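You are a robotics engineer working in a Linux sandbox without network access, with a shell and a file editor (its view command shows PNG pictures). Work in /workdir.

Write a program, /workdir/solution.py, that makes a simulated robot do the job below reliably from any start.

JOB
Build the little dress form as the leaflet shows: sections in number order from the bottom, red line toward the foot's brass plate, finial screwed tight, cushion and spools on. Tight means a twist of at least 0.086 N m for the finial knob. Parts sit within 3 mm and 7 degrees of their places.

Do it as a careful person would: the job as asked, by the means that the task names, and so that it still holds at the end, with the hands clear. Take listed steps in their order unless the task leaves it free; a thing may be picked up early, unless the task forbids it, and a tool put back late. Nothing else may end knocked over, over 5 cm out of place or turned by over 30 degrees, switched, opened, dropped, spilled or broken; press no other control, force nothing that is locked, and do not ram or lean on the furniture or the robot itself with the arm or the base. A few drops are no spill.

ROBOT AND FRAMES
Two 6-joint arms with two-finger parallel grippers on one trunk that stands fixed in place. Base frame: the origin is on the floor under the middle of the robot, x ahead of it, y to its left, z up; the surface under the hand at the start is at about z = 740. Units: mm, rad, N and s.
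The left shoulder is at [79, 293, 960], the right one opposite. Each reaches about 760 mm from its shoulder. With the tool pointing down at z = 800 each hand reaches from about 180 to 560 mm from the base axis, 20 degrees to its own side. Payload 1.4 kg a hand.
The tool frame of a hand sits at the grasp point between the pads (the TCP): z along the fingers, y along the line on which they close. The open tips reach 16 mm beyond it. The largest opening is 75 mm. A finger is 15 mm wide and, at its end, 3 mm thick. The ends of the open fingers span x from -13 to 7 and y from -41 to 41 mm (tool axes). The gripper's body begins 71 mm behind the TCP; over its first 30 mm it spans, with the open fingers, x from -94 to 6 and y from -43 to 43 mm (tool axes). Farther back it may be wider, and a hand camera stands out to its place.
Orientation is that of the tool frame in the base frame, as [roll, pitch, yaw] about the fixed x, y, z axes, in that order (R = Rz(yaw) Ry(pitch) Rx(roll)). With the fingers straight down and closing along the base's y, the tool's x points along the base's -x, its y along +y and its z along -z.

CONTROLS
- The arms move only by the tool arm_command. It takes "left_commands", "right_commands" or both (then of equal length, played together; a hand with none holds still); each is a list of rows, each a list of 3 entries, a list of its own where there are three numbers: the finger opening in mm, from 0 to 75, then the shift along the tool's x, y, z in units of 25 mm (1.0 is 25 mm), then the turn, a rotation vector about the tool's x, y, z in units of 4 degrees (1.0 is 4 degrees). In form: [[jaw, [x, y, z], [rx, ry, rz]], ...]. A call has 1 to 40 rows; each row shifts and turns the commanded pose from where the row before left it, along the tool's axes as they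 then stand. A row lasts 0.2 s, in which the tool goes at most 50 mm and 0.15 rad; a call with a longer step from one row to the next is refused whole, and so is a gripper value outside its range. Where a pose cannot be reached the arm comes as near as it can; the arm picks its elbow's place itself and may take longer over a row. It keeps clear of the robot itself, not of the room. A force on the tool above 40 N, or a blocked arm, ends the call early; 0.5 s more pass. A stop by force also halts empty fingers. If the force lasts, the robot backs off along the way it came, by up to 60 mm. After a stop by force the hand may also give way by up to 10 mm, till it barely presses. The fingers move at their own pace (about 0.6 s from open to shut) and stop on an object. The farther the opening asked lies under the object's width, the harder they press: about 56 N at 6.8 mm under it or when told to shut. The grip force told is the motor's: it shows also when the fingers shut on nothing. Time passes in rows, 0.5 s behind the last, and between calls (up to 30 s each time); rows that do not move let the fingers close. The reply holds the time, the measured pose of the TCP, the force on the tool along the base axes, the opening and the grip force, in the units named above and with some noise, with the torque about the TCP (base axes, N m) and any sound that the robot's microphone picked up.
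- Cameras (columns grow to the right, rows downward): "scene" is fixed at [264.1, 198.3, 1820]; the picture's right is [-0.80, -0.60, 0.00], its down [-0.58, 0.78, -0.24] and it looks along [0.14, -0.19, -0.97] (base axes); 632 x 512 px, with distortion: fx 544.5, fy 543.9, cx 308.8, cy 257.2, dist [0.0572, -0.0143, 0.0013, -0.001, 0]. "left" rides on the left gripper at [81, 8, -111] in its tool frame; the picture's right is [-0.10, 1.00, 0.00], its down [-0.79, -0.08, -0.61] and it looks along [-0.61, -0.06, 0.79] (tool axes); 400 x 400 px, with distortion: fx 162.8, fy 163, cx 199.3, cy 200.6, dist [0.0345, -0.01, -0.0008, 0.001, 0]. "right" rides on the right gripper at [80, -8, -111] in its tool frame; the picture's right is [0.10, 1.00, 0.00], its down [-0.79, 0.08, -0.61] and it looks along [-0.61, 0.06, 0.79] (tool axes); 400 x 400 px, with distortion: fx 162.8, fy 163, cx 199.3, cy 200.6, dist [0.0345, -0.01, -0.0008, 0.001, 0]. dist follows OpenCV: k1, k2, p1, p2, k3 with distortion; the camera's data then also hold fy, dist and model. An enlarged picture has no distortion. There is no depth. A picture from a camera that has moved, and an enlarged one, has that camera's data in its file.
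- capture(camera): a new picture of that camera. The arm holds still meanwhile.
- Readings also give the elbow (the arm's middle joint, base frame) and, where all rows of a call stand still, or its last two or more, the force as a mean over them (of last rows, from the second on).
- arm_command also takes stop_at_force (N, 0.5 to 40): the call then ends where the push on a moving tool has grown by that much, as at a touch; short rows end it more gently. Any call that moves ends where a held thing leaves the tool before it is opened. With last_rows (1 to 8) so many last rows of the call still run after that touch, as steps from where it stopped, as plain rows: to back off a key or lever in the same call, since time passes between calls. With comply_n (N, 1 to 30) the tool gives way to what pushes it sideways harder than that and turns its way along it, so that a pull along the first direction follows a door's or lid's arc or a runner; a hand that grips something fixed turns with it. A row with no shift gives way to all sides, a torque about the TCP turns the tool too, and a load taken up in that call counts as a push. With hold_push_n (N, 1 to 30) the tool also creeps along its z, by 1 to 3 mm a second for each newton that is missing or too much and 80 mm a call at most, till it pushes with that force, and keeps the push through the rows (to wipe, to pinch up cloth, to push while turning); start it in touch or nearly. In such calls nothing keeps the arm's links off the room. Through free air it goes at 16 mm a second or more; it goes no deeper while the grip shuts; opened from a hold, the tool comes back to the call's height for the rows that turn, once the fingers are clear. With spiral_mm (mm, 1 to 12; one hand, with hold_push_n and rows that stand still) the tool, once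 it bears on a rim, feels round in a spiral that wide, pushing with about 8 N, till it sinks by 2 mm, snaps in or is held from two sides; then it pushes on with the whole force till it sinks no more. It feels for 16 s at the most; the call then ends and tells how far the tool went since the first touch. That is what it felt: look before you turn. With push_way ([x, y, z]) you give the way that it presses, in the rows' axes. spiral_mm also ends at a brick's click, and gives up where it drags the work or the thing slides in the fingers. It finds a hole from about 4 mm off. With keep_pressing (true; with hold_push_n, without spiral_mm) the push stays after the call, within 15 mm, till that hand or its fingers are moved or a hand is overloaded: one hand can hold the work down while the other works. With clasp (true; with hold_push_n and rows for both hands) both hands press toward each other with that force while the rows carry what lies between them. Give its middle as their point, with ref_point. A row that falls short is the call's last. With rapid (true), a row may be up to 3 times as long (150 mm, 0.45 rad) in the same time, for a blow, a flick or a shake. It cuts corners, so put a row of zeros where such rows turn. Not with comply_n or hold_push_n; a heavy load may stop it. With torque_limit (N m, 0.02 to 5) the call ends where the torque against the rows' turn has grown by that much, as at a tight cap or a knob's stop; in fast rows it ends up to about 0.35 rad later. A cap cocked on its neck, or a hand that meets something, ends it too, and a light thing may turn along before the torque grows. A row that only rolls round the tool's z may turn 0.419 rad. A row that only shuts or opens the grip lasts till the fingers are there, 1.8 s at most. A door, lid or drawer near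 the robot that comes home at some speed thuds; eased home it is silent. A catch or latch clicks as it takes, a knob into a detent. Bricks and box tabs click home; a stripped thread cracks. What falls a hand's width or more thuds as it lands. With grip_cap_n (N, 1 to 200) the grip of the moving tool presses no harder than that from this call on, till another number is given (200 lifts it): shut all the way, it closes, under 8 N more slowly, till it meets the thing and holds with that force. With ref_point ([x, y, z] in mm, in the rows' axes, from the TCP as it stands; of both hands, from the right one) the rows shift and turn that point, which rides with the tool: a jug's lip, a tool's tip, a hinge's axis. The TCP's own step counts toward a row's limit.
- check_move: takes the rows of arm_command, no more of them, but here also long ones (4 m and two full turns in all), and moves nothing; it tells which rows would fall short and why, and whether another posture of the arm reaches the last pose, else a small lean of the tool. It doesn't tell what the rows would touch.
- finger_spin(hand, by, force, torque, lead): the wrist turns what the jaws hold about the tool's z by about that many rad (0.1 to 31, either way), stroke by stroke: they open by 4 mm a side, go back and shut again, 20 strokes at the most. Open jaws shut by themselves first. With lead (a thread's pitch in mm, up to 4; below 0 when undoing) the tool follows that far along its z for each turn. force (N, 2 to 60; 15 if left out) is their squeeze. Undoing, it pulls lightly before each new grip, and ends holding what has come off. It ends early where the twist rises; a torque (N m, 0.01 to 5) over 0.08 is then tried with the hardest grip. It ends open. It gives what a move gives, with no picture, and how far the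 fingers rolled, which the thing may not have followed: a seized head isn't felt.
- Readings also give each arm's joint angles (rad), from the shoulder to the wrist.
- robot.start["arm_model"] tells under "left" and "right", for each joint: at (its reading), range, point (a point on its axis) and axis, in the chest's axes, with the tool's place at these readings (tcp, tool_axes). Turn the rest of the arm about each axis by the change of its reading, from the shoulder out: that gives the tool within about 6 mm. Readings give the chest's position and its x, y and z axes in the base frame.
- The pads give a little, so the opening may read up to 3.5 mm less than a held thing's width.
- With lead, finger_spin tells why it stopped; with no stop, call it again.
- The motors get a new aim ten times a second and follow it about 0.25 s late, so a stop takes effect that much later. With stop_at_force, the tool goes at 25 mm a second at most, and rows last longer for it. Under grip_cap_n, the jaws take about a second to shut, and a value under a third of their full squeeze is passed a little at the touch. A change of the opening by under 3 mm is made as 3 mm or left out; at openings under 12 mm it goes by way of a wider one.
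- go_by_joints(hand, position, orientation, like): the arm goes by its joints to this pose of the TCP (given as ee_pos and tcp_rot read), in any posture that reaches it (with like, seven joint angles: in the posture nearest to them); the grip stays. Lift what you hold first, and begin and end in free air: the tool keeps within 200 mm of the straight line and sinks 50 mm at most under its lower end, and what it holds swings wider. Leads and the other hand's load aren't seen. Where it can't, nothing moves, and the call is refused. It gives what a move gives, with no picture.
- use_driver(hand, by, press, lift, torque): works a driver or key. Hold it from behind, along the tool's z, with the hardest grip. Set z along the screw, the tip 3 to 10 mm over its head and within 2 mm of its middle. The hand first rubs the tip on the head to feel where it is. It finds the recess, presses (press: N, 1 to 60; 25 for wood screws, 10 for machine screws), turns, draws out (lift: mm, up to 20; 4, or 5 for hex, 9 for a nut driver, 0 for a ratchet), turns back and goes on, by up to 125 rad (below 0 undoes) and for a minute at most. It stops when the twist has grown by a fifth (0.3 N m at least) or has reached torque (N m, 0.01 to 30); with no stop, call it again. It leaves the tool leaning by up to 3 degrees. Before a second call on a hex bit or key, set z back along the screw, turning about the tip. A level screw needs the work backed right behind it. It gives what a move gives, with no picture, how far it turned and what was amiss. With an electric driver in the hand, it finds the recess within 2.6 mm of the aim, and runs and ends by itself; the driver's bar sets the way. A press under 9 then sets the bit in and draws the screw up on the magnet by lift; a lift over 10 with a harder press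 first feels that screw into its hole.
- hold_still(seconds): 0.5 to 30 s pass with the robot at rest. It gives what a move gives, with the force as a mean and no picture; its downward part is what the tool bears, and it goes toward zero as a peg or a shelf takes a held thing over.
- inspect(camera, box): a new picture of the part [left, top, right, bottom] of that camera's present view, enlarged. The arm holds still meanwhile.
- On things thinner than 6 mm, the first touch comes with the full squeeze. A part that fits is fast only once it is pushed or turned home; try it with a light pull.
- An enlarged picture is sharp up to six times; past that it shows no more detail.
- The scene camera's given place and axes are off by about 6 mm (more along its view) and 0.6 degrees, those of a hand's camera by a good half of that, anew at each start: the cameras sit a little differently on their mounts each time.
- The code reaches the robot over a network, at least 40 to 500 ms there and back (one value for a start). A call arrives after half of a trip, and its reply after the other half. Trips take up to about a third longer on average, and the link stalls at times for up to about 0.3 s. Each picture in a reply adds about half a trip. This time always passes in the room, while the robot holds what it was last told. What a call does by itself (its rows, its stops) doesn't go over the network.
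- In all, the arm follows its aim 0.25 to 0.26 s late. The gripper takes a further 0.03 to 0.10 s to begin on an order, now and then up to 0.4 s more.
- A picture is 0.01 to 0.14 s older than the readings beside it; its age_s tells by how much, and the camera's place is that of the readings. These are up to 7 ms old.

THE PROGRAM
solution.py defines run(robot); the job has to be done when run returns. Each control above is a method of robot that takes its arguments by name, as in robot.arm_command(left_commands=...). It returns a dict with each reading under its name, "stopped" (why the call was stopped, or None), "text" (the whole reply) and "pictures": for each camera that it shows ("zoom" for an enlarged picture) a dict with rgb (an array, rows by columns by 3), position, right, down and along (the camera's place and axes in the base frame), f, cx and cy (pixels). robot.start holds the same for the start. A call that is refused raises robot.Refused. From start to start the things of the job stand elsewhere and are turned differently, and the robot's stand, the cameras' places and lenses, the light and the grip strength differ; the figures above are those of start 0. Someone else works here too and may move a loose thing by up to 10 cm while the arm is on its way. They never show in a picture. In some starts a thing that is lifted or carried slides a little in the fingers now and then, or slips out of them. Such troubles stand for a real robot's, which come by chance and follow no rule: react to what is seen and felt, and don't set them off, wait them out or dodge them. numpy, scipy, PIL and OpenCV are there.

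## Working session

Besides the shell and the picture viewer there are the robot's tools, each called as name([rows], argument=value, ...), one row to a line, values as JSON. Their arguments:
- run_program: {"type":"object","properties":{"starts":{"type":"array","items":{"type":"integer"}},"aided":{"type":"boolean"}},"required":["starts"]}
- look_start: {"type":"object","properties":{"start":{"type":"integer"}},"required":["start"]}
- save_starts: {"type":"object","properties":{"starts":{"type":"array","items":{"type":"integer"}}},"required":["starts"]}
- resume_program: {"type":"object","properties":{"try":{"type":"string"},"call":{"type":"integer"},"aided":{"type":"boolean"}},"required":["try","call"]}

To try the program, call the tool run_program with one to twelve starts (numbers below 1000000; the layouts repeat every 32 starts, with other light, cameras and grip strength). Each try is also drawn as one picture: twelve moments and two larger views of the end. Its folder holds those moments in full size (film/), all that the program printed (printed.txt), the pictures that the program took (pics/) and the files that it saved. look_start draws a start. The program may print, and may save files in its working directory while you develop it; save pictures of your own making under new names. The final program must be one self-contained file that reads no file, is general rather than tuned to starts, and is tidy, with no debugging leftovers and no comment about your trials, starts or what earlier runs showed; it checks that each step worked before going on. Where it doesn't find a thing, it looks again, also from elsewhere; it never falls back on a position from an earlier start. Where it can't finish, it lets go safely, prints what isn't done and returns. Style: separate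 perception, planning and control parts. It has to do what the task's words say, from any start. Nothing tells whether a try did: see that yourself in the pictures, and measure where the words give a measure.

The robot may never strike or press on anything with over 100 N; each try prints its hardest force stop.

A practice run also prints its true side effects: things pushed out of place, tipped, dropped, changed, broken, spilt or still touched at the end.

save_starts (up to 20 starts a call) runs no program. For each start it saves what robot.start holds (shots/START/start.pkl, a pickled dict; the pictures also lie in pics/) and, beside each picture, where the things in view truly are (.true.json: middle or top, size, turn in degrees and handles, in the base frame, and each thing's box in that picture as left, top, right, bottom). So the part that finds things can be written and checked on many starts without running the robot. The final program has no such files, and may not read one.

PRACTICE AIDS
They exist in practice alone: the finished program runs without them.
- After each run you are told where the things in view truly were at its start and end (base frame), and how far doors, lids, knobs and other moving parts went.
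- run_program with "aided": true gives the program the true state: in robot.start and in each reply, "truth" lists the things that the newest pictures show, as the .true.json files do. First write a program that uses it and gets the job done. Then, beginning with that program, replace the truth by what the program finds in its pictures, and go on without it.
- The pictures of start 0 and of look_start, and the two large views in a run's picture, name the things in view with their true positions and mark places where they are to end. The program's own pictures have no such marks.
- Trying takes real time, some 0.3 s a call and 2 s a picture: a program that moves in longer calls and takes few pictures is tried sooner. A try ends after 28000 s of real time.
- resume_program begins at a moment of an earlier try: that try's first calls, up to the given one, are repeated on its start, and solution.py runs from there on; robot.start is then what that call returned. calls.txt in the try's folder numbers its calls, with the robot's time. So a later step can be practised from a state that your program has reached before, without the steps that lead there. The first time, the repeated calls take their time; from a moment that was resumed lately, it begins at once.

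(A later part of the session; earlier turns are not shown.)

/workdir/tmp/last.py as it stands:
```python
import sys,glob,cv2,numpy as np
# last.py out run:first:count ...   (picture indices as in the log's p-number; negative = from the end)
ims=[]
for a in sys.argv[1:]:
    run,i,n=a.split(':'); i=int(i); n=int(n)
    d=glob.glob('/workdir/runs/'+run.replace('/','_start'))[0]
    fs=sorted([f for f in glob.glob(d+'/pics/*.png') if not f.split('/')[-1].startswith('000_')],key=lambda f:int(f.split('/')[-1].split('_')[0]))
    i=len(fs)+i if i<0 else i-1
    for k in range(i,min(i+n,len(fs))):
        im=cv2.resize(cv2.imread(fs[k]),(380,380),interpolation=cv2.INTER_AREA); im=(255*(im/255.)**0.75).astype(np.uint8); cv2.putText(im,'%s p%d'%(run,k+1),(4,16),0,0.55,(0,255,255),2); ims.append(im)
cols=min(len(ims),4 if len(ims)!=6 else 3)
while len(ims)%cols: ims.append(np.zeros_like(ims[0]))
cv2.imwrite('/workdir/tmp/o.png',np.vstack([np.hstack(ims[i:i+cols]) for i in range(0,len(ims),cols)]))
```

run_program(starts=[512,513,516,517,518,519,520,523,524,525,527,543], aided=false)

```text
start 512: the program ran to its end; ended at 2081 s after 940 calls; force stops 0; side effects: none; picture: runs/052_start512/film.png
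truly, at the start (base frame, mm): iron foot middle [544.0, 72.0, 763.0], turned -90.0 degrees; pin cushion ring middle [523.0, 288.0, 750.0], turned -89.0 degrees; turned pole middle [451.0, 446.0, 786.0], turned 109.0 degrees; hem board middle [398.0, 20.0, 753.0], turned -178.0 degrees; hem section middle [514.0, -302.0, 754.0], turned -16.0 degrees; hip section middle [393.0, 153.0, 754.0], turned -154.0 degrees; seat section middle [400.0, -126.0, 755.0], turned -91.0 degrees; belly section middle [528.0, 429.0, 754.0], turned 45.0 degrees; waist section middle [370.0, -339.0, 754.0], turned 126.0 degrees; rib section middle [411.0, 285.0, 754.0], turned -62.0 degrees; bust section middle [666.0, -321.0, 754.0], turned 105.0 degrees; shoulder section middle [494.0, -173.0, 763.0], turned 70.0 degrees; neck piece middle [331.0, -183.0, 749.0], turned -70.0 degrees; short thread spool middle [404.0, -207.0, 756.0], turned -54.0 degrees; short thread spool middle [632.0, -236.0, 756.0], turned -86.0 degrees; finial knob middle [635.0, -25.0, 754.0], turned -107.0 degrees
truly, at the end (base frame, mm): iron foot middle [344.0, -8.0, 763.0], turned -91.0 degrees; pin cushion ring middle [344.0, -8.0, 762.0], turned -167.0 degrees; turned pole middle [344.0, -8.0, 800.0], turned -1.0 degrees; hem board middle [345.0, -8.0, 847.0], turned -90.0 degrees; hem section middle [346.0, -8.0, 866.0], turned -89.0 degrees; hip section middle [346.0, -8.0, 887.0], turned -90.0 degrees; seat section middle [346.0, -8.0, 908.0], turned -90.0 degrees; belly section middle [345.0, -8.0, 929.0], turned -90.0 degrees; waist section middle [343.0, -8.0, 950.0], turned -91.0 degrees; rib section middle [339.0, -8.0, 971.0], turned -91.0 degrees; bust section middle [339.0, -8.0, 992.0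], turned -91.0 degrees; shoulder section middle [343.0, -9.0, 1022.0], turned -91.0 degrees; neck piece middle [344.0, -9.0, 1028.0], turned -46.0 degrees; short thread spool middle [345.0, 54.0, 768.0], turned -9.0 degrees; finial knob middle [344.0, -9.0, 1051.0], turned -75.0 degrees; pearl middle [438.0, 547.0, 750.0], turned -90.0 degrees
The dress form is built and its finial is tight.

start 513: the program ran to its end; ended at 1965 s after 957 calls; force stops 0; side effects: none; picture: runs/052_start513/film.png
truly, at the start (base frame, mm): iron foot middle [609.0, -149.0, 763.0], turned -173.0 degrees; pin cushion ring middle [666.0, 395.0, 750.0], turned -152.0 degrees; turned pole middle [309.0, 117.0, 786.0], turned 61.0 degrees; hem board middle [391.0, 45.0, 753.0], turned 49.0 degrees; hem section middle [485.0, -311.0, 754.0], turned -156.0 degrees; hip section middle [384.0, 262.0, 754.0], turned 8.0 degrees; seat section middle [308.0, -133.0, 754.0], turned 125.0 degrees; belly section middle [589.0, 114.0, 754.0], turned -83.0 degrees; waist section middle [305.0, -264.0, 754.0], turned 180.0 degrees; rib section middle [365.0, 391.0, 754.0], turned 29.0 degrees; bust section middle [427.0, -146.0, 754.0], turned -118.0 degrees; shoulder section middle [551.0, 8.0, 763.0], turned -107.0 degrees; neck piece middle [580.0, 242.0, 749.0], turned 171.0 degrees; short thread spool middle [718.0, -345.0, 756.0], turned -53.0 degrees; short thread spool middle [351.0, -348.0, 756.0], turned -46.0 degrees; finial knob middle [397.0, -51.0, 754.0], turned 73.0 degrees
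truly, at the end (base frame, mm): iron foot middle [342.0, -2.0, 763.0], turned -90.0 degrees; pin cushion ring middle [342.0, -1.0, 762.0], turned 124.0 degrees; turned pole middle [342.0, -1.0, 800.0], turned 0.0 degrees; hem board middle [343.0, -1.0, 847.0], turned -90.0 degrees; hem section middle [344.0, -1.0, 866.0], turned -89.0 degrees; hip section middle [344.0, -1.0, 887.0], turned -89.0 degrees; seat section middle [343.0, -1.0, 908.0], turned -90.0 degrees; belly section middle [342.0, -1.0, 929.0], turned -90.0 degrees; waist section middle [340.0, -1.0, 950.0], turned -90.0 degrees; rib section middle [337.0, -2.0, 971.0], turned -90.0 degrees; bust section middle [337.0, -2.0, 992.0], turned -90.0 degrees; shoulder section middle [340.0, -2.0, 1022.0], turned -90.0 degrees; neck piece middle [342.0, -2.0, 1028.0], turned 31.0 degrees; short thread spool middle [341.0, 60.0, 768.0], turned 8.0 degrees; short thread spool middle [342.0, -64.0, 768.0], turned 32.0 degrees; finial knob middle [341.0, -2.0, 1051.0], turned 112.0 degrees
The dress form is built and its finial is tight.

start 516: the program ran to its end; ended at 1708 s after 1005 calls; force stops 0; side effects: none; picture: runs/052_start516/film.png
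truly, at the start (base frame, mm): iron foot middle [496.0, -53.0, 763.0], turned -90.0 degrees; pin cushion ring middle [607.0, 116.0, 750.0], turned 28.0 degrees; turned pole middle [281.0, 185.0, 786.0], turned 132.0 degrees; hem board middle [360.0, -90.0, 753.0], turned 150.0 degrees; hem section middle [318.0, -449.0, 754.0], turned -45.0 degrees; hip section middle [272.0, 112.0, 754.0], turned -10.0 degrees; seat section middle [341.0, -322.0, 755.0], turned 10.0 degrees; belly section middle [426.0, 251.0, 754.0], turned -43.0 degrees; waist section middle [263.0, -53.0, 754.0], turned -100.0 degrees; rib section middle [311.0, 263.0, 754.0], turned -80.0 degrees; bust section middle [451.0, -262.0, 754.0], turned -125.0 degrees; shoulder section middle [497.0, 105.0, 763.0], turned -40.0 degrees; neck piece middle [631.0, -250.0, 749.0], turned 51.0 degrees; short thread spool middle [438.0, -373.0, 756.0], turned -44.0 degrees; short thread spool middle [569.0, -437.0, 756.0], turned 176.0 degrees; finial knob middle [330.0, -237.0, 754.0], turned -110.0 degrees
truly, at the end (base frame, mm): iron foot middle [345.0, 0.0, 763.0], turned -89.0 degrees; pin cushion ring middle [345.0, 1.0, 762.0], turned -36.0 degrees; turned pole middle [345.0, 0.0, 800.0], turned 91.0 degrees; hem board middle [347.0, -1.0, 847.0], turned -88.0 degrees; hem section middle [347.0, -1.0, 866.0], turned -88.0 degrees; hip section middle [348.0, -1.0, 887.0], turned -88.0 degrees; seat section middle [347.0, -1.0, 908.0], turned -88.0 degrees; belly section middle [346.0, -1.0, 929.0], turned -88.0 degrees; waist section middle [344.0, 0.0, 950.0], turned -88.0 degrees; rib section middle [341.0, 0.0, 971.0], turned -89.0 degrees; bust section middle [341.0, 0.0, 992.0], turned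 -89.0 degrees; shoulder section middle [344.0, 0.0, 1022.0], turned -89.0 degrees; neck piece middle [345.0, 1.0, 1028.0], turned 115.0 degrees; short thread spool middle [345.0, 62.0, 768.0], turned 6.0 degrees; short thread spool middle [347.0, -62.0, 768.0], turned -120.0 degrees; finial knob middle [345.0, 0.0, 1051.0], turned -69.0 degrees
Setback: stopped in row 10 (right hand): the held thing left the tool; the commanded pose is now the measured one
Setback: stopped in row 6 (right hand): the held thing left the tool; the commanded pose is now the measured one
The dress form is built and its finial is tight.

start 517: the program ran to its end; ended at 1896 s after 925 calls; force stops 0; side effects: none; picture: runs/052_start517/film.png
truly, at the start (base frame, mm): iron foot middle [500.0, -123.0, 763.0], turned -90.0 degrees; pin cushion ring middle [573.0, 22.0, 750.0], turned 150.0 degrees; turned pole middle [473.0, 283.0, 786.0], turned -158.0 degrees; hem board middle [352.0, -123.0, 753.0], turned -101.0 degrees; hem section middle [454.0, -504.0, 754.0], turned 16.0 degrees; hip section middle [347.0, 39.0, 754.0], turned 131.0 degrees; seat section middle [341.0, -309.0, 754.0], turned 146.0 degrees; belly section middle [438.0, 173.0, 754.0], turned 15.0 degrees; waist section middle [353.0, -510.0, 755.0], turned -105.0 degrees; rib section middle [331.0, 193.0, 754.0], turned 51.0 degrees; bust section middle [440.0, -315.0, 754.0], turned -90.0 degrees; shoulder section middle [463.0, 58.0, 763.0], turned -121.0 degrees; neck piece middle [597.0, -167.0, 749.0], turned 170.0 degrees; short thread spool middle [621.0, -98.0, 756.0], turned -53.0 degrees; short thread spool middle [514.0, -289.0, 756.0], turned 150.0 degrees; finial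 knob middle [659.0, -434.0, 754.0], turned -129.0 degrees
truly, at the end (base frame, mm): iron foot middle [348.0, 5.0, 763.0], turned -90.0 degrees; pin cushion ring middle [347.0, 7.0, 762.0], turned 101.0 degrees; turned pole middle [348.0, 5.0, 800.0], turned 90.0 degrees; hem board middle [349.0, 6.0, 847.0], turned -90.0 degrees; hem section middle [350.0, 6.0, 866.0], turned -90.0 degrees; hip section middle [350.0, 5.0, 887.0], turned -90.0 degrees; seat section middle [350.0, 6.0, 908.0], turned -90.0 degrees; belly section middle [348.0, 6.0, 929.0], turned -89.0 degrees; waist section middle [347.0, 6.0, 950.0], turned -89.0 degrees; rib section middle [343.0, 6.0, 971.0], turned -90.0 degrees; bust section middle [343.0, 5.0, 992.0], turned -90.0 degrees; shoulder section middle [347.0, 5.0, 1022.0], turned -90.0 degrees; neck piece middle [347.0, 5.0, 1028.0], turned -131.0 degrees; short thread spool middle [348.0, 67.0, 768.0], turned -1.0 degrees; short thread spool middle [348.0, -57.0, 768.0], turned 180.0 degrees; finial knob middle [348.0, 5.0, 1051.0], turned -47.0 degrees
Setback: the shoulder doesn't sit right
The dress form is built and its finial is tight.

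start 518: the program ran to its end; ended at 1923 s after 934 calls; force stops 0; side effects: none; picture: runs/052_start518/film.png
truly, at the start (base frame, mm): iron foot middle [484.0, 47.0, 763.0], turned -82.0 degrees; pin cushion ring middle [456.0, 192.0, 750.0], turned -105.0 degrees; turned pole middle [487.0, 324.0, 786.0], turned -176.0 degrees; hem board middle [357.0, -8.0, 753.0], turned -111.0 degrees; hem section middle [560.0, -379.0, 754.0], turned -111.0 degrees; hip section middle [321.0, 162.0, 754.0], turned -115.0 degrees; seat section middle [369.0, -105.0, 754.0], turned 174.0 degrees; belly section middle [393.0, 452.0, 754.0], turned -155.0 degrees; waist section middle [407.0, -291.0, 755.0], turned -44.0 degrees; rib section middle [325.0, 305.0, 754.0], turned -131.0 degrees; bust section middle [497.0, -110.0, 754.0], turned -75.0 degrees; shoulder section middle [622.0, 129.0, 763.0], turned -110.0 degrees; neck piece middle [463.0, -195.0, 749.0], turned -109.0 degrees; short thread spool middle [609.0, 34.0, 756.0], turned -61.0 degrees; short thread spool middle [677.0, -73.0, 756.0], turned 60.0 degrees; finial knob middle [647.0, -196.0, 754.0], turned -114.0 degrees
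truly, at the end (base frame, mm): iron foot middle [339.0, -6.0, 763.0], turned -91.0 degrees; pin cushion ring middle [339.0, -5.0, 762.0], turned -166.0 degrees; turned pole middle [340.0, -6.0, 800.0], turned 90.0 degrees; hem board middle [341.0, -5.0, 847.0], turned -89.0 degrees; hem section middle [342.0, -5.0, 866.0], turned -89.0 degrees; hip section middle [342.0, -6.0, 887.0], turned -90.0 degrees; seat section middle [342.0, -5.0, 908.0], turned -90.0 degrees; belly section middle [340.0, -5.0, 929.0], turned -90.0 degrees; waist section middle [339.0, -5.0, 950.0], turned -90.0 degrees; rib section middle [335.0, -5.0, 971.0], turned -90.0 degrees; bust section middle [335.0, -5.0, 992.0], turned -90.0 degrees; shoulder section middle [338.0, -5.0, 1022.0], turned -91.0 degrees; neck piece middle [340.0, -5.0, 1028.0], turned -55.0 degrees; short thread spool middle [340.0, 57.0, 768.0], turned -79.0 degrees; finial knob middle [339.0, -5.0, 1051.0], turned -66.0 degrees; pearl middle [388.0, 547.0, 750.0], turned -90.0 degrees
Setback: the section 4 isn't where it was
The dress form is built and its finial is tight.

start 519: the program ran to its end; ended at 2073 s after 1140 calls; force stops 0; side effects: none; picture: runs/052_start519/film.png
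truly, at the start (base frame, mm): iron foot middle [658.0, -201.0, 763.0], turned -6.0 degrees; pin cushion ring middle [381.0, 43.0, 750.0], turned -92.0 degrees; turned pole middle [472.0, 154.0, 786.0], turned 101.0 degrees; hem board middle [400.0, -234.0, 753.0], turned 89.0 degrees; hem section middle [505.0, -400.0, 755.0], turned 1.0 degrees; hip section middle [407.0, 301.0, 754.0], turned -43.0 degrees; seat section middle [515.0, -68.0, 754.0], turned 84.0 degrees; belly section middle [641.0, 49.0, 754.0], turned 175.0 degrees; waist section middle [386.0, -355.0, 754.0], turned 120.0 degrees; rib section middle [375.0, 169.0, 754.0], turned -66.0 degrees; bust section middle [494.0, -237.0, 754.0], turned -176.0 degrees; shoulder section middle [696.0, -51.0, 763.0], turned -168.0 degrees; neck piece middle [668.0, -304.0, 749.0], turned 85.0 degrees; short thread spool middle [760.0, -429.0, 756.0], turned 45.0 degrees; short thread spool middle [347.0, -459.0, 756.0], turned -121.0 degrees; finial knob middle [371.0, -32.0, 754.0], turned 7.0 degrees
truly, at the end (base frame, mm): iron foot middle [353.0, 7.0, 763.0], turned 90.0 degrees; pin cushion ring middle [353.0, 8.0, 762.0], turned -90.0 degrees; turned pole middle [353.0, 7.0, 800.0], turned 1.0 degrees; hem board middle [352.0, 7.0, 847.0], turned 92.0 degrees; hem section middle [351.0, 7.0, 866.0], turned 92.0 degrees; hip section middle [351.0, 7.0, 887.0], turned 91.0 degrees; seat section middle [351.0, 8.0, 908.0], turned 91.0 degrees; belly section middle [353.0, 8.0, 929.0], turned 91.0 degrees; waist section middle [354.0, 7.0, 950.0], turned 91.0 degrees; rib section middle [357.0, 7.0, 971.0], turned 91.0 degrees; bust section middle [357.0, 7.0, 992.0], turned 90.0 degrees; shoulder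 section middle [353.0, 7.0, 1022.0], turned 90.0 degrees; neck piece middle [352.0, 6.0, 1028.0], turned -179.0 degrees; short thread spool middle [353.0, -55.0, 768.0], turned 46.0 degrees; short thread spool middle [352.0, 69.0, 768.0], turned -46.0 degrees; finial knob middle [352.0, 7.0, 1051.0], turned 20.0 degrees
Setback: stopped in row 5 (right hand): the held thing left the tool; the commanded pose is now the measured one
Setback: stopped in row 6 (left hand): the held thing left the tool; the commanded pose is now the measured one
The dress form is built and its finial is tight.

start 520: the program ran to its end; ended at 1889 s after 1049 calls; force stops 0; side effects: none; picture: runs/052_start520/film.png
truly, at the start (base frame, mm): iron foot middle [517.0, -151.0, 763.0], turned 156.0 degrees; pin cushion ring middle [320.0, 30.0, 750.0], turned 74.0 degrees; turned pole middle [443.0, 152.0, 786.0], turned -176.0 degrees; hem board middle [328.0, -79.0, 753.0], turned 42.0 degrees; hem section middle [574.0, -488.0, 754.0], turned 82.0 degrees; hip section middle [276.0, 153.0, 754.0], turned -143.0 degrees; seat section middle [300.0, -200.0, 754.0], turned -60.0 degrees; belly section middle [455.0, 276.0, 754.0], turned 37.0 degrees; waist section middle [346.0, -363.0, 755.0], turned -103.0 degrees; rib section middle [648.0, 193.0, 754.0], turned 157.0 degrees; bust section middle [515.0, -354.0, 754.0], turned 149.0 degrees; shoulder section middle [449.0, 31.0, 763.0], turned -135.0 degrees; neck piece middle [545.0, -16.0, 749.0], turned -146.0 degrees; short thread spool middle [249.0, -452.0, 756.0], turned -173.0 degrees; short thread spool middle [489.0, -457.0, 756.0], turned 76.0 degrees; finial knob middle [645.0, -382.0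, 754.0], turned -177.0 degrees
truly, at the end (base frame, mm): iron foot middle [354.0, 6.0, 763.0], turned -90.0 degrees; pin cushion ring middle [354.0, 4.0, 762.0], turned 136.0 degrees; turned pole middle [354.0, 6.0, 800.0], turned 91.0 degrees; hem board middle [355.0, 6.0, 847.0], turned -89.0 degrees; hem section middle [356.0, 6.0, 866.0], turned -90.0 degrees; hip section middle [356.0, 6.0, 887.0], turned -91.0 degrees; seat section middle [356.0, 7.0, 908.0], turned -90.0 degrees; belly section middle [354.0, 7.0, 929.0], turned -90.0 degrees; waist section middle [352.0, 7.0, 950.0], turned -90.0 degrees; rib section middle [349.0, 6.0, 971.0], turned -90.0 degrees; bust section middle [349.0, 6.0, 992.0], turned -89.0 degrees; shoulder section middle [352.0, 6.0, 1022.0], turned -89.0 degrees; neck piece middle [353.0, 5.0, 1028.0], turned -127.0 degrees; short thread spool middle [354.0, 68.0, 768.0], turned -40.0 degrees; short thread spool middle [355.0, -57.0, 768.0], turned 161.0 degrees; finial knob middle [353.0, 6.0, 1051.0], turned -155.0 degrees
The dress form is built and its finial is tight.

start 523: the program ran to its end; ended at 1872 s after 1011 calls; force stops 0; side effects: none; picture: runs/052_start523/film.png
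truly, at the start (base frame, mm): iron foot middle [556.0, -71.0, 763.0], turned -179.0 degrees; pin cushion ring middle [595.0, 123.0, 750.0], turned 93.0 degrees; turned pole middle [681.0, 29.0, 786.0], turned 15.0 degrees; hem board middle [498.0, -233.0, 753.0], turned -3.0 degrees; hem section middle [668.0, -385.0, 755.0], turned 175.0 degrees; hip section middle [320.0, 108.0, 754.0], turned -168.0 degrees; seat section middle [383.0, -252.0, 755.0], turned -162.0 degrees; belly section middle [420.0, 206.0, 754.0], turned -1.0 degrees; waist section middle [395.0, -435.0, 754.0], turned -116.0 degrees; rib section middle [306.0, 233.0, 754.0], turned 79.0 degrees; bust section middle [556.0, -333.0, 754.0], turned -3.0 degrees; shoulder section middle [460.0, 105.0, 763.0], turned -103.0 degrees; neck piece middle [396.0, -35.0, 749.0], turned -152.0 degrees; short thread spool middle [393.0, -101.0, 756.0], turned 65.0 degrees; short thread spool middle [665.0, -202.0, 756.0], turned 91.0 degrees; finial knob middle [585.0, 31.0, 754.0], turned 19.0 degrees
truly, at the end (base frame, mm): iron foot middle [344.0, 3.0, 763.0], turned -90.0 degrees; pin cushion ring middle [344.0, 4.0, 762.0], turned 61.0 degrees; turned pole middle [344.0, 3.0, 800.0], turned 90.0 degrees; hem board middle [346.0, 4.0, 847.0], turned -91.0 degrees; hem section middle [347.0, 4.0, 866.0], turned -91.0 degrees; hip section middle [347.0, 4.0, 887.0], turned -91.0 degrees; seat section middle [347.0, 4.0, 908.0], turned -90.0 degrees; belly section middle [345.0, 5.0, 929.0], turned -90.0 degrees; waist section middle [344.0, 5.0, 950.0], turned -90.0 degrees; rib section middle [340.0, 5.0, 971.0], turned -90.0 degrees; bust section middle [340.0, 4.0, 992.0], turned -90.0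 degrees; shoulder section middle [343.0, 4.0, 1022.0], turned -90.0 degrees; neck piece middle [345.0, 4.0, 1028.0], turned -140.0 degrees; short thread spool middle [344.0, 65.0, 768.0], turned 46.0 degrees; short thread spool middle [343.0, -59.0, 768.0], turned 102.0 degrees; finial knob middle [344.0, 4.0, 1051.0], turned 34.0 degrees
The dress form is built and its finial is tight.

start 524: the program ran to its end; ended at 2030 s after 1081 calls; force stops 1, the hardest at 43 N; side effects: none; picture: runs/052_start524/film.png
truly, at the start (base frame, mm): iron foot middle [514.0, 27.0, 763.0], turned -85.0 degrees; pin cushion ring middle [637.0, 79.0, 750.0], turned -147.0 degrees; turned pole middle [476.0, 372.0, 786.0], turned 65.0 degrees; hem board middle [373.0, -241.0, 753.0], turned 131.0 degrees; hem section middle [434.0, -430.0, 754.0], turned 163.0 degrees; hip section middle [330.0, 60.0, 754.0], turned 35.0 degrees; seat section middle [320.0, -389.0, 755.0], turned 137.0 degrees; belly section middle [674.0, 314.0, 754.0], turned -103.0 degrees; waist section middle [601.0, -185.0, 754.0], turned -53.0 degrees; rib section middle [393.0, 375.0, 754.0], turned -10.0 degrees; bust section middle [332.0, -118.0, 754.0], turned 14.0 degrees; shoulder section middle [381.0, 184.0, 763.0], turned 4.0 degrees; neck piece middle [615.0, -396.0, 749.0], turned 171.0 degrees; short thread spool middle [626.0, -268.0, 756.0], turned 101.0 degrees; short thread spool middle [458.0, -260.0, 756.0], turned -142.0 degrees; finial knob middle [655.0, 1.0, 754.0], turned 43.0 degrees
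truly, at the end (base frame, mm): iron foot middle [337.0, -2.0, 763.0], turned -91.0 degrees; pin cushion ring middle [337.0, -4.0, 762.0], turned 95.0 degrees; turned pole middle [337.0, -2.0, 800.0], turned -1.0 degrees; hem board middle [338.0, -2.0, 847.0], turned -91.0 degrees; hem section middle [339.0, -2.0, 866.0], turned -91.0 degrees; hip section middle [339.0, -1.0, 887.0], turned -91.0 degrees; seat section middle [339.0, -1.0, 908.0], turned -91.0 degrees; belly section middle [338.0, -1.0, 929.0], turned -91.0 degrees; waist section middle [336.0, -1.0, 950.0], turned -92.0 degrees; rib section middle [332.0, 0.0, 971.0], turned -91.0 degrees; bust section middle [332.0, -1.0, 992.0], turned -91.0 degrees; shoulder section middle [336.0, -1.0, 1022.0], turned -92.0 degrees; neck piece middle [336.0, -1.0, 1028.0], turned -108.0 degrees; short thread spool middle [338.0, 60.0, 768.0], turned 148.0 degrees; short thread spool middle [335.0, -64.0, 768.0], turned -101.0 degrees; finial knob middle [337.0, -1.0, 1051.0], turned 113.0 degrees
Setback: stopped in row 22 (left hand): the force on the tool passed its limit at 43 N (the readings are from after the stop); the commanded pose is now the measured one
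Setback: it found no way there; nothing moved
Setback: stopped in row 5 (right hand): the held thing left the tool; the commanded pose is now the measured one
Setback: there is no room to take the cushion
The dress form is built and its finial is tight.

start 525: the program ran to its end; ended at 1918 s after 1033 calls; force stops 0; side effects: none; picture: runs/052_start525/film.png
truly, at the start (base frame, mm): iron foot middle [524.0, 93.0, 763.0], turned -80.0 degrees; pin cushion ring middle [654.0, 275.0, 750.0], turned -40.0 degrees; turned pole middle [554.0, 300.0, 786.0], turned 107.0 degrees; hem board middle [365.0, 89.0, 753.0], turned -114.0 degrees; hem section middle [647.0, -125.0, 755.0], turned 150.0 degrees; hip section middle [351.0, 229.0, 754.0], turned 42.0 degrees; seat section middle [448.0, -153.0, 754.0], turned 96.0 degrees; belly section middle [612.0, 503.0, 754.0], turned 174.0 degrees; waist section middle [438.0, -276.0, 754.0], turned -107.0 degrees; rib section middle [464.0, 255.0, 754.0], turned 158.0 degrees; bust section middle [710.0, 30.0, 754.0], turned 66.0 degrees; shoulder section middle [667.0, 135.0, 763.0], turned -168.0 degrees; neck piece middle [418.0, -39.0, 749.0], turned 97.0 degrees; short thread spool middle [354.0, -167.0, 756.0], turned 132.0 degrees; short thread spool middle [635.0, 20.0, 756.0], turned 80.0 degrees; finial knob middle [612.0, -228.0, 754.0], turned 167.0 degrees
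truly, at the end (base frame, mm): iron foot middle [347.0, 7.0, 763.0], turned -89.0 degrees; pin cushion ring middle [348.0, 8.0, 762.0], turned -141.0 degrees; turned pole middle [347.0, 8.0, 800.0], turned 1.0 degrees; hem board middle [348.0, 8.0, 847.0], turned -89.0 degrees; hem section middle [350.0, 8.0, 866.0], turned -89.0 degrees; hip section middle [350.0, 8.0, 887.0], turned -89.0 degrees; seat section middle [350.0, 8.0, 908.0], turned -90.0 degrees; belly section middle [348.0, 8.0, 929.0], turned -90.0 degrees; waist section middle [346.0, 7.0, 950.0], turned -89.0 degrees; rib section middle [343.0, 7.0, 971.0], turned -90.0 degrees; bust section middle [342.0, 7.0, 992.0], turned -90.0 degrees; shoulder section middle [346.0, 8.0, 1022.0], turned -89.0 degrees; neck piece middle [347.0, 8.0, 1028.0], turned 123.0 degrees; short thread spool middle [346.0, 69.0, 768.0], turned 165.0 degrees; short thread spool middle [348.0, -54.0, 768.0], turned 50.0 degrees; finial knob middle [347.0, 8.0, 1051.0], turned -135.0 degrees
Setback: a pose is out of reach
The dress form is built and its finial is tight.

start 527: the program ran to its end; ended at 2560 s after 1339 calls; force stops 0; side effects: none; picture: runs/052_start527/film.png
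truly, at the start (base frame, mm): iron foot middle [531.0, -8.0, 763.0], turned 169.0 degrees; pin cushion ring middle [519.0, 282.0, 750.0], turned -47.0 degrees; turned pole middle [496.0, -118.0, 786.0], turned -129.0 degrees; hem board middle [352.0, -89.0, 753.0], turned -67.0 degrees; hem section middle [407.0, -309.0, 754.0], turned -142.0 degrees; hip section middle [279.0, 38.0, 754.0], turned 41.0 degrees; seat section middle [413.0, -501.0, 755.0], turned -33.0 degrees; belly section middle [462.0, 170.0, 754.0], turned 28.0 degrees; waist section middle [302.0, -313.0, 754.0], turned -175.0 degrees; rib section middle [381.0, 294.0, 754.0], turned 124.0 degrees; bust section middle [487.0, -199.0, 754.0], turned -161.0 degrees; shoulder section middle [613.0, -147.0, 763.0], turned 4.0 degrees; neck piece middle [662.0, -234.0, 749.0], turned -97.0 degrees; short thread spool middle [352.0, -210.0, 756.0], turned 73.0 degrees; short thread spool middle [611.0, -376.0, 756.0], turned 33.0 degrees; finial knob middle [601.0, -580.0, 754.0], turned 39.0 degrees
truly, at the end (base frame, mm): iron foot middle [351.0, 2.0, 763.0], turned 90.0 degrees; pin cushion ring middle [351.0, 3.0, 762.0], turned -101.0 degrees; turned pole middle [351.0, 2.0, 800.0], turned -90.0 degrees; hem board middle [350.0, 2.0, 847.0], turned 89.0 degrees; hem section middle [350.0, 2.0, 866.0], turned 89.0 degrees; hip section middle [350.0, 2.0, 887.0], turned 89.0 degrees; seat section middle [351.0, 2.0, 908.0], turned 89.0 degrees; belly section middle [352.0, 2.0, 929.0], turned 89.0 degrees; waist section middle [354.0, 2.0, 950.0], turned 89.0 degrees; rib section middle [357.0, 2.0, 971.0], turned 89.0 degrees; bust section middle [357.0, 2.0, 992.0], turned 89.0 degrees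; shoulder section middle [353.0, 2.0, 1022.0], turned 89.0 degrees; neck piece middle [352.0, 2.0, 1028.0], turned -45.0 degrees; short thread spool middle [351.0, -61.0, 768.0], turned 76.0 degrees; short thread spool middle [350.0, 63.0, 768.0], turned 92.0 degrees; finial knob middle [352.0, 2.0, 1051.0], turned 134.0 degrees
Setback: stopped in row 18 (right hand): the arm was blocked; the commanded pose is now the measured one
Setback: stopped in row 18 (right hand): the arm was blocked; the commanded pose is now the measured one
Setback: stopped in row 18 (right hand): the arm was blocked; the commanded pose is now the measured one
Setback: the foot isn't where it was
Setback: stopped in row 17 (right hand): the arm was blocked; the commanded pose is now the measured one
Setback: stopped in row 18 (right hand): the arm was blocked; the commanded pose is now the measured one
Setback: stopped in row 18 (right hand): the arm was blocked; the commanded pose is now the measured one
Setback: stopped in row 19 (right hand): the arm was blocked; the commanded pose is now the measured one
Setback: stopped in row 7 (right hand): the held thing left the tool; the commanded pose is now the measured one
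Setback: stopped in row 7 (left hand): the held thing left the tool; the commanded pose is now the measured one
The dress form is built and its finial is tight.

start 543: the program ran to its end; ended at 1890 s after 948 calls; force stops 0; side effects: none; picture: runs/052_start543/film.png
truly, at the start (base frame, mm): iron foot middle [545.0, -7.0, 763.0], turned 160.0 degrees; pin cushion ring middle [551.0, 166.0, 750.0], turned -48.0 degrees; turned pole middle [485.0, 290.0, 786.0], turned 53.0 degrees; hem board middle [420.0, -175.0, 753.0], turned 22.0 degrees; hem section middle [430.0, -449.0, 754.0], turned -10.0 degrees; hip section middle [329.0, 170.0, 754.0], turned 75.0 degrees; seat section middle [431.0, -338.0, 755.0], turned -102.0 degrees; belly section middle [325.0, 281.0, 754.0], turned 157.0 degrees; waist section middle [317.0, -340.0, 754.0], turned 48.0 degrees; rib section middle [664.0, 262.0, 754.0], turned -159.0 degrees; bust section middle [613.0, -232.0, 754.0], turned 152.0 degrees; shoulder section middle [438.0, 139.0, 763.0], turned -163.0 degrees; neck piece middle [523.0, -163.0, 749.0], turned -61.0 degrees; short thread spool middle [362.0, 53.0, 756.0], turned 164.0 degrees; short thread spool middle [571.0, -351.0, 756.0], turned -3.0 degrees; finial knob middle [635.0, -400.0, 754.0], turned -23.0 degrees
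truly, at the end (base frame, mm): iron foot middle [347.0, -1.0, 763.0], turned 89.0 degrees; pin cushion ring middle [347.0, 1.0, 762.0], turned -109.0 degrees; turned pole middle [348.0, -1.0, 800.0], turned -1.0 degrees; hem board middle [347.0, 0.0, 847.0], turned 91.0 degrees; hem section middle [346.0, 0.0, 866.0], turned 91.0 degrees; hip section middle [346.0, -1.0, 887.0], turned 90.0 degrees; seat section middle [347.0, 0.0, 908.0], turned 91.0 degrees; belly section middle [348.0, 0.0, 929.0], turned 90.0 degrees; waist section middle [350.0, 0.0, 950.0], turned 90.0 degrees; rib section middle [353.0, 0.0, 971.0], turned 89.0 degrees; bust section middle [353.0, 0.0, 992.0], turned 89.0 degrees; shoulder section middle [349.0, 0.0, 1022.0], turned 89.0 degrees; neck piece middle [348.0, 0.0, 1028.0], turned 14.0 degrees; short thread spool middle [349.0, 61.0, 768.0], turned 59.0 degrees; finial knob middle [348.0, 0.0, 1051.0], turned 46.0 degrees; pearl middle [388.0, 497.0, 750.0], turned -90.0 degrees
Setback: stopped in row 21 (left hand): the held thing left the tool; the commanded pose is now the measured one
The dress form is built and its finial is tight.
```

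```bash
cd /workdir && python3 tmp/last.py 052/512:-2:1 052/518:-2:1 052/543:-2:1 052/527:-2:1; head -c 600 runs/052_start527/calls.txt; echo; grep -n -i "block\|force on\|passed" runs/052_start527/calls.txt runs/052_start524/calls.txt | cut -c1-260 | head -20
```

```text
1 1.8 s go_by_joints
2 3.2 s go_by_joints
3 6.2 s arm_command
4 7.1 s go_by_joints
5 7.3 s inspect
6 7.7 s capture
7 8.1 s inspect
8 8.8 s inspect
9 9.3 s inspect
10 10.1 s inspect
11 10.6 s inspect
12 11.2 s inspect
13 11.8 s inspect
14 12.4 s inspect
15 13.0 s inspect
16 13.7 s inspect
17 14.2 s inspect
18 14.8 s inspect
19 15.3 s inspect
20 15.9 s inspect
21 19.3 s arm_command
22 20.3 s go_by_joints
23 20.5 s inspect
24 20.9 s capture
25 21.5 s inspect
26 22.2 s inspect
27 22.9 s inspect
28 23.6 s inspect
29 24.2 s inspect
30 24.9 s inspect
31 25.7 s inspect
32 26.2 s inspect
33 29.4 s arm_
```

View /workdir/tmp/o.png

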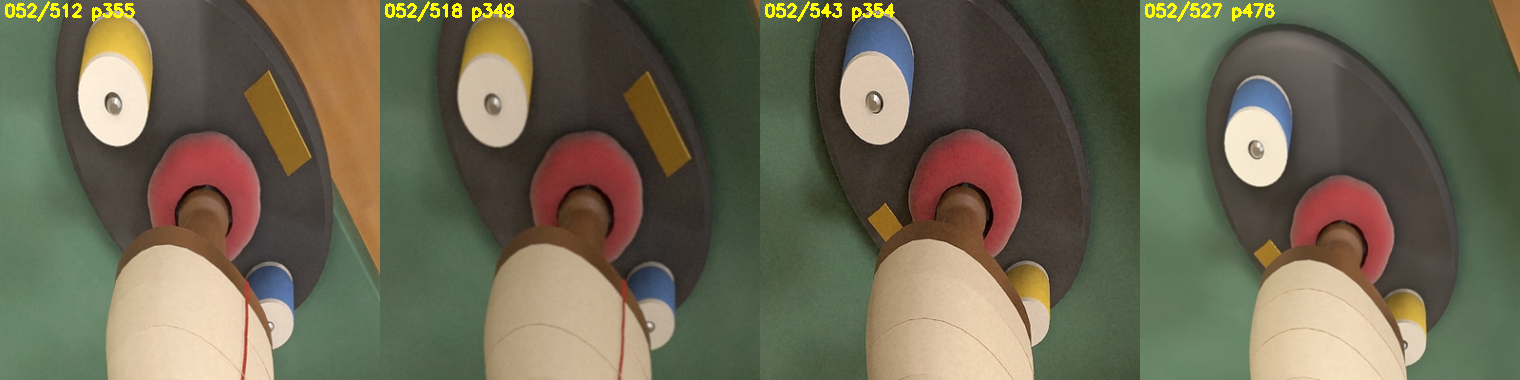

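```bash
cd /workdir && grep -n -i -B6 -A3 "blocked" runs/051_start474/log.txt | cut -c1-230 | head -70; ls runs/052_start524 runs/052_start524/film; cat runs/052_start524/printed.txt
```

```text
311-[c205 p94 t344] measure foot q=0.48 n=165 px=0.51 True 0.70  chi=5
312-[c205 p94 t344] way round foot 0.59 0.56 
313-[c205 p94 t344] at [-1.2 -1.4 -4.8] 
314-[c206 p94 t346] again glide [ 1.  -0.9  1.9] 
315-[c207 p94 t348] again glide [ 0.5 -1.  -0.5] 
316-[c208 p94 t350] gripped foot gap 19.80 width 20.00 force [-2.5 -0.7 -0.6] moved [ 0.9 -0.7  0.9] 
317:[c212 p94 t360] STOPPED arm_command stopped in row 18 (right hand): the arm was blocked; the commanded pose is now the measured one 
318:[c212 p94 t360] SETBACK stopped in row 18 (right hand): the arm was blocked; the commanded pose is now the measured one 
319-[c215 p94 t366] STOPPED arm_command stopped in row 11 (right hand): the held thing left the tool; the commanded pose is now the measured one 
320-[c215 p94 t366] SETBACK stopped in row 11 (right hand): the held thing left the tool; the commanded pose is now the measured one 
321-[c216 p94 t368] DROPPED foot 
--
387-[c258 p111 t442] measure foot q=0.48 n=164 px=0.51 False 0.70  chi=1
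388-[c258 p111 t442] measure foot q=0.48 n=164 px=0.51 True 0.70  chi=2
389-[c258 p111 t442] way round foot 0.60 0.58 
390-[c258 p111 t442] at [ 0.1  0.6 -1.6] 
391-[c259 p111 t445] again glide [-2.   0.6 -0.7] 
392-[c260 p111 t447] gripped foot gap 19.80 width 20.00 force [2.  1.2 0.7] moved [-1.3 -1.   0.9] 
393:[c264 p111 t457] STOPPED arm_command stopped in row 18 (right hand): the arm was blocked; the commanded pose is now the measured one 
394:[c264 p111 t457] SETBACK stopped in row 18 (right hand): the arm was blocked; the commanded pose is now the measured one 
395:[c266 p111 t462] STOPPED arm_command stopped in row 12 (right hand): the arm was blocked; the commanded pose is now the measured one 
396:[c266 p111 t462] SETBACK stopped in row 12 (right hand): the arm was blocked; the commanded pose is now the measured one 
397:[c268 p111 t468] STOPPED arm_command stopped in row 12 (right hand): the arm was blocked; the commanded pose is now the measured one 
398:[c268 p111 t468] SETBACK stopped in row 12 (right hand): the arm was blocked; the commanded pose is now the measured one 
399-[c270 p112 t469] measure section 1 q=0.88 n=125 px=1.12 True 0.00  chi=15
400-[c270 p112 t469] measure section 7 q=0.66 n=21 px=1.80 True 0.00  chi=1
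401-[c270 p112 t469] measure pole q=0.73 n=36 px=1.96 True 0.00  chi=3
runs/052_start524:
calls.txt
film
film.png
pics
printed.txt
solution.py

runs/052_start524/film:
00_0s.png
01_53s.png
02_100s.png
03_192s.png
04_299s.png
05_470s.png
06_702s.png
07_871s.png
08_1083s.png
09_1405s.png
10_1733s.png
11_2030s.png
Setback: stopped in row 22 (left hand): the force on the tool passed its limit at 43 N (the readings are from after the stop); the commanded pose is now the measured one
Setback: it found no way there; nothing moved
Setback: stopped in row 5 (right hand): the held thing left the tool; the commanded pose is now the measured one
Setback: there is no room to take the cushion
The dress form is built and its finial is tight.
```

```bash
cd /workdir && grep -n "class \|    def \|^def " src/g_control.py src/h_handling.py src/i_building.py src/j_job.py | cut -c1-140
```

```text
src/g_control.py:19:def paced(side, path, speed):
src/g_control.py:34:class Arm:
src/g_control.py:37:    def __init__(self, robot, belief, side):
src/g_control.py:43:    def read_joints(self, reply):
src/g_control.py:47:    def take(self, reply):
src/g_control.py:57:    def read_camera(self, camera):
src/g_control.py:66:    def command(self, q, push=0.0):
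src/g_control.py:73:    def order(self, control, aim, **arguments):
src/g_control.py:81:    def jump(self, q):
src/g_control.py:87:    def play(self, aims, **options):
src/g_control.py:99:    def follow(self, postures, speed=200.0):
src/g_control.py:107:    def line(self, T):
src/g_control.py:116:    def glide(self, T, speed=60.0):
src/g_control.py:123:    def trace(self, poses, speed=150.0, **options):
src/g_control.py:129:    def miss(self, T):
src/g_control.py:133:    def ease(self, T, speed=60.0):
src/g_control.py:142:    def settle(self, T, across, along, tries=3):
src/g_control.py:151:    def hoist(self, T, weight):
src/g_control.py:163:    def wiggle(self, poses, push):
src/g_control.py:170:    def relax(self):
src/g_control.py:175:    def shut(self, force):
src/g_control.py:179:    def open(self, jaw):
src/g_control.py:183:    def pause(self):
src/g_control.py:186:    def await_fingers(self):
src/g_control.py:194:    def steady(self):
src/h_handling.py:26:class Handling:
src/h_handling.py:29:    def __init__(self, robot):
src/h_handling.py:36:    def load(self, side):
src/h_handling.py:39:    def bulk(self, side):
src/h_handling.py:44:    def clearance(self, side, q):
src/h_handling.py:47:    def route(self, side, q):
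src/h_handling.py:50:    def travel(self, side, q):
src/h_handling.py:59:    def park(self):
src/h_handling.py:64:    def hover(self, side, T, *heights):
src/h_handling.py:72:    def rise(self, side, height):
src/h_handling.py:80:    def survey(self):
src/h_handling.py:94:    def chart(self):
src/h_handling.py:99:    def look_round(self, side, *fixed):
src/h_handling.py:108:    def search(self):
src/h_handling.py:125:    def approach(self, move):
src/h_handling.py:136:    def grip(self, move):
src/h_handling.py:168:    def pick(self, move):
src/h_handling.py:178:    def slide(self, move):
src/h_handling.py:194:    def check_load(self, side, by_sight=True):
src/h_handling.py:199:    def hand_for(self, name, target):
src/h_handling.py:205:    def let_go(self, side):
src/h_handling.py:211:    def set_down(self, side, target, by_sight=True):
src/h_handling.py:227:    def release(self, side):
src/h_handling.py:238:    def lose(self, name):
src/h_handling.py:241:    def recover(self):
src/h_handling.py:265:    def unload(self, side):
src/i_building.py:23:def support_of(name):
src/i_building.py:27:class Building(Handling):
src/i_building.py:32:    def seat_of(self, name):
src/i_building.py:42:    def offset(self, name):
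src/i_building.py:46:    def over_seat(self, name, height, turn=0.0):
src/i_building.py:50:    def watch(self, side, name, scales=(0.5, 2), least=0.4):
src/i_building.py:63:    def sight_seat(self, side, name, scales=(0.5, 2)):
src/i_building.py:69:    def align(self, side, name, height):
src/i_building.py:78:    def lower(self, side, name, floor):
src/i_building.py:91:    def fit(self, move):
src/i_building.py:118:    def leave(self, side, name, height):
src/i_building.py:125:    def threaded(self):
src/i_building.py:132:    def seated(self, side, name):
src/i_building.py:141:    def recover(self):
src/i_building.py:149:    def lose(self, name):
src/i_building.py:158:    def form_twist(self, side):
src/i_building.py:172:    def round_finial(self, strokes, azimuth):
src/i_building.py:176:    def come_to_finial(self):
src/i_building.py:189:    def grip_finial(self, strokes, now, azimuth):
src/i_building.py:208:    def turn_finial(self, side, hand, start, end, share):
src/i_building.py:219:    def stroke(self, strokes, hand, step, running):
src/i_building.py:239:    def tighten(self):
src/i_building.py:256:    def straighten(self):
src/i_building.py:277:    def review(self, strokes):
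src/j_job.py:10:class Job(Building):
src/j_job.py:13:    def __init__(self, robot):
src/j_job.py:18:    def plan(self, name, way, ghosts=(), away_from=None):
src/j_job.py:21:    def begin(self, move):
src/j_job.py:26:    def shift_part(self, move):
src/j_job.py:36:    def stage(self, name):
src/j_job.py:45:    def place_foot(self, name):
src/j_job.py:54:    def make_handy(self, name):
src/j_job.py:61:    def add(self, name):
src/j_job.py:71:    def find(self, name):
src/j_job.py:77:    def fasten(self, name):
src/j_job.py:81:    def finish(self, name):
src/j_job.py:88:    def next_step(self):
src/j_job.py:113:    def attempt(self, action, *arguments):
src/j_job.py:123:    def work(self):
src/j_job.py:133:    def withdraw(self):
src/j_job.py:138:    def report(self):
src/j_job.py:145:def run(robot):
```

```bash
cd /workdir && sed -n 1,205p src/g_control.py
```

```text
from f_planning import *

# ======================================================================================================
# Control
# ======================================================================================================

# How far each joint trails its command, by friction, once it has moved.
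FRICTION = np.array([0.0045, 0.014, 0.007, 0.007, 0.0075, 0.0065])
# A swing of the joints that overcomes their friction and hardly shifts the tool.
SWING = np.array([0.005, 0.0135, -0.0105, 0.008, 0.008, 0.0065])
# What the command must add to the joints for the sag of an empty arm.
BIAS = np.array([0.0, -0.004, -0.001, -0.001, 0.0, 0.0])
# How hard the joints hold against a load, in N mm for each rad.
STIFFNESS = np.array([85e3, 85e3, 85e3, 10e3, 10e3, 10e3])
# An arm that trails its command by much more than this counts as blocked.
MOST_LAG = 80.0


def paced(side, path, speed):
    """Postures, one to a row, along a chain of postures: easing in and out, at up to a speed in mm/s."""
    fine = np.vstack([np.linspace(a, b, 12, endpoint=False) for a, b in zip(path, path[1:])] + [path[-1]])
    poses = [forward(side, q) for q in fine]
    steps = np.array([twist(inv(A) @ B) for A, B in zip(poses, poses[1:])])
    lengths = np.max([norm(steps[:, :3], axis=1), 330 * norm(steps[:, 3:], axis=1),
                      280 * abs(np.diff(fine, axis=0)).max(1)], 0)
    way = np.concatenate([[0], np.cumsum(lengths + 1e-6)])
    ramp = 2 + int(speed / 80)
    count = int(way[-1] / (0.2 * speed)) + ramp
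    pace = np.minimum((np.minimum(np.arange(count), np.arange(count)[::-1]) + 1) / ramp, 1)
    marks = np.cumsum(pace) / pace.sum() * way[-1]
    return list(np.column_stack([np.interp(marks, way, angles) for angles in fine.T]))


class Arm:
    """Moves one arm along joint paths and keeps the belief up with its readings."""

    def __init__(self, robot, belief, side):
        self.robot, self.belief, self.side = robot, belief, side
        self.jaw, self.camera_offsets, self.bias, self.weight = WIDEST, [], BIAS, 0.0
        self.aim = self.read_joints(robot.start)
        self.take(robot.start)

    def read_joints(self, reply):
        q = np.delete(reply[f"{self.side}_joint angles"], 2) - np.array([0, 0, 1, 1, 1, 0]) * math.pi / 2
        return q * [-1, 1, 1, 1, -1, -1] if self.side == "left" else q

    def take(self, reply):
        self.q, self.gap = self.read_joints(reply), reply[f"{self.side}_finger_gap"]
        self.force = np.array(reply[f"{self.side}_force"])  # dev
        self.torque, self.stopped, self.fresh = reply[f"{self.side}_torque"], reply["stopped"], True
        if f"{self.side} hand out of reach" in reply["text"]:
            self.stopped = "a pose is out of reach"
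        if self.stopped:
            self.aim = self.q
        self.belief.read(self.side, self.q, self.aim - self.command(self.q), self.weight)

    def read_camera(self, camera):
        """A picture's camera pose is a finer reading than the joints', but for a fixed offset."""
        T = camera @ inv(MOUNT[self.side])
        if self.fresh:
            self.camera_offsets.append(T[:3, 3] - forward(self.side, self.q)[:3, 3])
        T[:3, 3] -= np.mean(self.camera_offsets, 0)
        self.q, self.fresh = joints(self.side, T)[0], False
        self.belief.read(self.side, self.q, self.aim - self.command(self.q), self.weight)

    def command(self, q, push=0.0):
        """The aim at which the arm rests at joint readings, bearing its load and pressing down with a force."""
        T, points, axes = chain(self.side, q)
        levers = np.cross(axes, T[:3, 3] - points)
        give = (self.weight - push) * levers[:, 2] / STIFFNESS
        return q + self.bias + give * MOST_LAG / max(norm(give @ levers), MOST_LAG)

    def order(self, control, aim, **arguments):
        try:
            reply = control(**arguments)
        except self.robot.Refused as refusal:
            raise Setback(str(refusal)) from refusal
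        self.aim = aim
        self.take(reply)

    def jump(self, q):
        """Goes by joints through free air; afterwards the robot's command is known exactly."""
        T = forward(self.side, q)
        self.order(self.robot.go_by_joints, q, hand=self.side, position=T[:3, 3].tolist(),
                   orientation=Rotation.from_matrix(T[:3, :3]).as_euler("xyz").tolist())

    def play(self, aims, **options):
        """Plays one row for each aim."""
        for first in range(0, len(aims), 40):
            chunk = aims[first:first + 40]
            poses = [forward(self.side, q) for q in [self.aim, *chunk]]
            steps = [twist(inv(A) @ B) for A, B in zip(poses, poses[1:])]
            rows = [[float(self.jaw), (step[:3] / 25).tolist(), (step[3:] / math.radians(4)).tolist()]
                    for step in steps]
            self.order(self.robot.arm_command, chunk[-1], **{f"{self.side}_commands": rows}, **options)
            if self.stopped:
                raise Setback(self.stopped)

    def follow(self, postures, speed=200.0):
        """Goes through postures and comes to rest in the last."""
        self.bias = BIAS
        aims = [self.command(q) for q in postures]
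        aims[-1] += np.sign(postures[-1] - [self.q, *postures][-2]) * FRICTION
        self.play(paced(self.side, [self.aim, *aims], speed) + [aims[-1]] * 2)
        self.jump(aims[-1])

    def line(self, T):
        """Joint readings along the straight way to a true tool pose."""
        now = self.belief.hand(self.side)
        count = int(norm(T[:3, 3] - now[:3, 3]) / 15) + 1
        path = [self.belief.readings_for(self.side, blend(now, T, (k + 1) / count)) for k in range(count)]
        if path[-1][1] < 0:
            raise Setback("a pose is out of reach")
        return [q for q, _ in path]

    def glide(self, T, speed=60.0):
        """Takes the tool straight to a true pose, leading each joint by its friction or by the lead that it has."""
        path = self.line(T)
        way = np.clip((path[-1] - self.q) / 0.004, -1, 1)
        lead = way * np.clip(np.sign(way) * (self.aim - self.command(self.q)), FRICTION, 1.7 * FRICTION)
        self.play(paced(self.side, [self.aim, *(self.command(q) + lead for q in path)], speed))

    def trace(self, poses, speed=150.0, **options):
        """Takes the tool through true poses, leading each joint by its friction in the way that it then moves."""
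        path = paced(self.side, [self.q] + [self.belief.readings_for(self.side, T)[0] for T in poses], speed)
        leads = np.clip(np.diff([self.q, *path], axis=0) / 0.002, -1, 1) * FRICTION
        self.play([self.command(q) + lead for q, lead in zip(path, leads)], **options)

    def miss(self, T):
        """How far the tool is short of a pose."""
        return T[:3, 3] - self.belief.hand(self.side)[:3, 3]

    def ease(self, T, speed=60.0):
        """Goes straight to a pose and swings out there, which leaves the joints free of their friction."""
        path = self.line(T)
        aims = [self.command(q) for q in path]
        approach = paced(self.side, [self.aim, *aims], speed) if norm(self.miss(T)) > 4 else []
        swings = [aims[-1] + size * (-1) ** k * SWING for k, size in enumerate(np.linspace(1.9, 0.5, 8))]
        self.play(approach + [aim for aim in swings for _ in range(2)] + aims[-1:])
        self.bias = self.bias + 0.5 * np.clip(path[-1] - self.q, -0.03, 0.03)

    def settle(self, T, across, along, tries=3):
        """Eases to a pose till it is met sideways and in height."""
        for _ in range(tries):
            self.ease(T)
            miss = self.miss(T)
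            note("settle", miss)
            if norm(miss[:2]) < across and abs(miss[2]) < along:
                break

    def hoist(self, T, weight):
        """Lifts a heavy load to a pose, and corrects the guess of its weight by how far the arm sags."""
        for share in (0.35, 0.7, 1.0):
            self.weight = share * weight
            self.glide(self.belief.hand(self.side))
        for _ in range(4):
            self.glide(T, 12)
            note("hoist", self.weight, self.miss(T), self.force)
            if abs(self.miss(T)[2]) < 9:
                break
            self.weight = float(np.clip(self.weight + self.miss(T)[2] / 5, 0, 15))

    def wiggle(self, poses, push):
        """Goes through poses with swinging joints, which keeps friction away, and at the last presses down."""
        path = [self.belief.readings_for(self.side, T)[0] for T in poses]
        aims = [self.command(q) for q in path] + [self.command(path[-1], push * min(k / 5, 1)) for k in range(8)]
        sizes = [1.9] * (len(aims) - 2) + [1.1, 0.0]
        self.play([aim + size * (-1) ** k * SWING for k, (aim, size) in enumerate(zip(aims, sizes)) for _ in range(2)])

    def relax(self):
        """Stays in place, neither pressing nor bearing anything."""
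        self.weight, self.bias = 0.0, BIAS if self.weight else self.bias
        self.glide(self.belief.hand(self.side))

    def shut(self, force):
        self.jaw = 0.0
        self.play([self.aim] * 3, grip_cap_n=force)

    def open(self, jaw):
        self.jaw = min(jaw, WIDEST)
        self.pause()

    def pause(self):
        self.play([self.aim] * 3)

    def await_fingers(self):
        """Fingers that have lost their load close slowly under a gentle grip; waits till they are still."""
        for _ in range(8):
            before = self.gap
            self.pause()
            if abs(self.gap - before) < 0.5:
                break

    def steady(self):
        """A stretched arm swings on after a move; waits till it is still."""
        for _ in range(8 if self.fresh and self.q[2] < STRETCHED else 0):
            before = self.q
            self.pause()
            if abs(self.q - before).max() < 0.003:
                break
```

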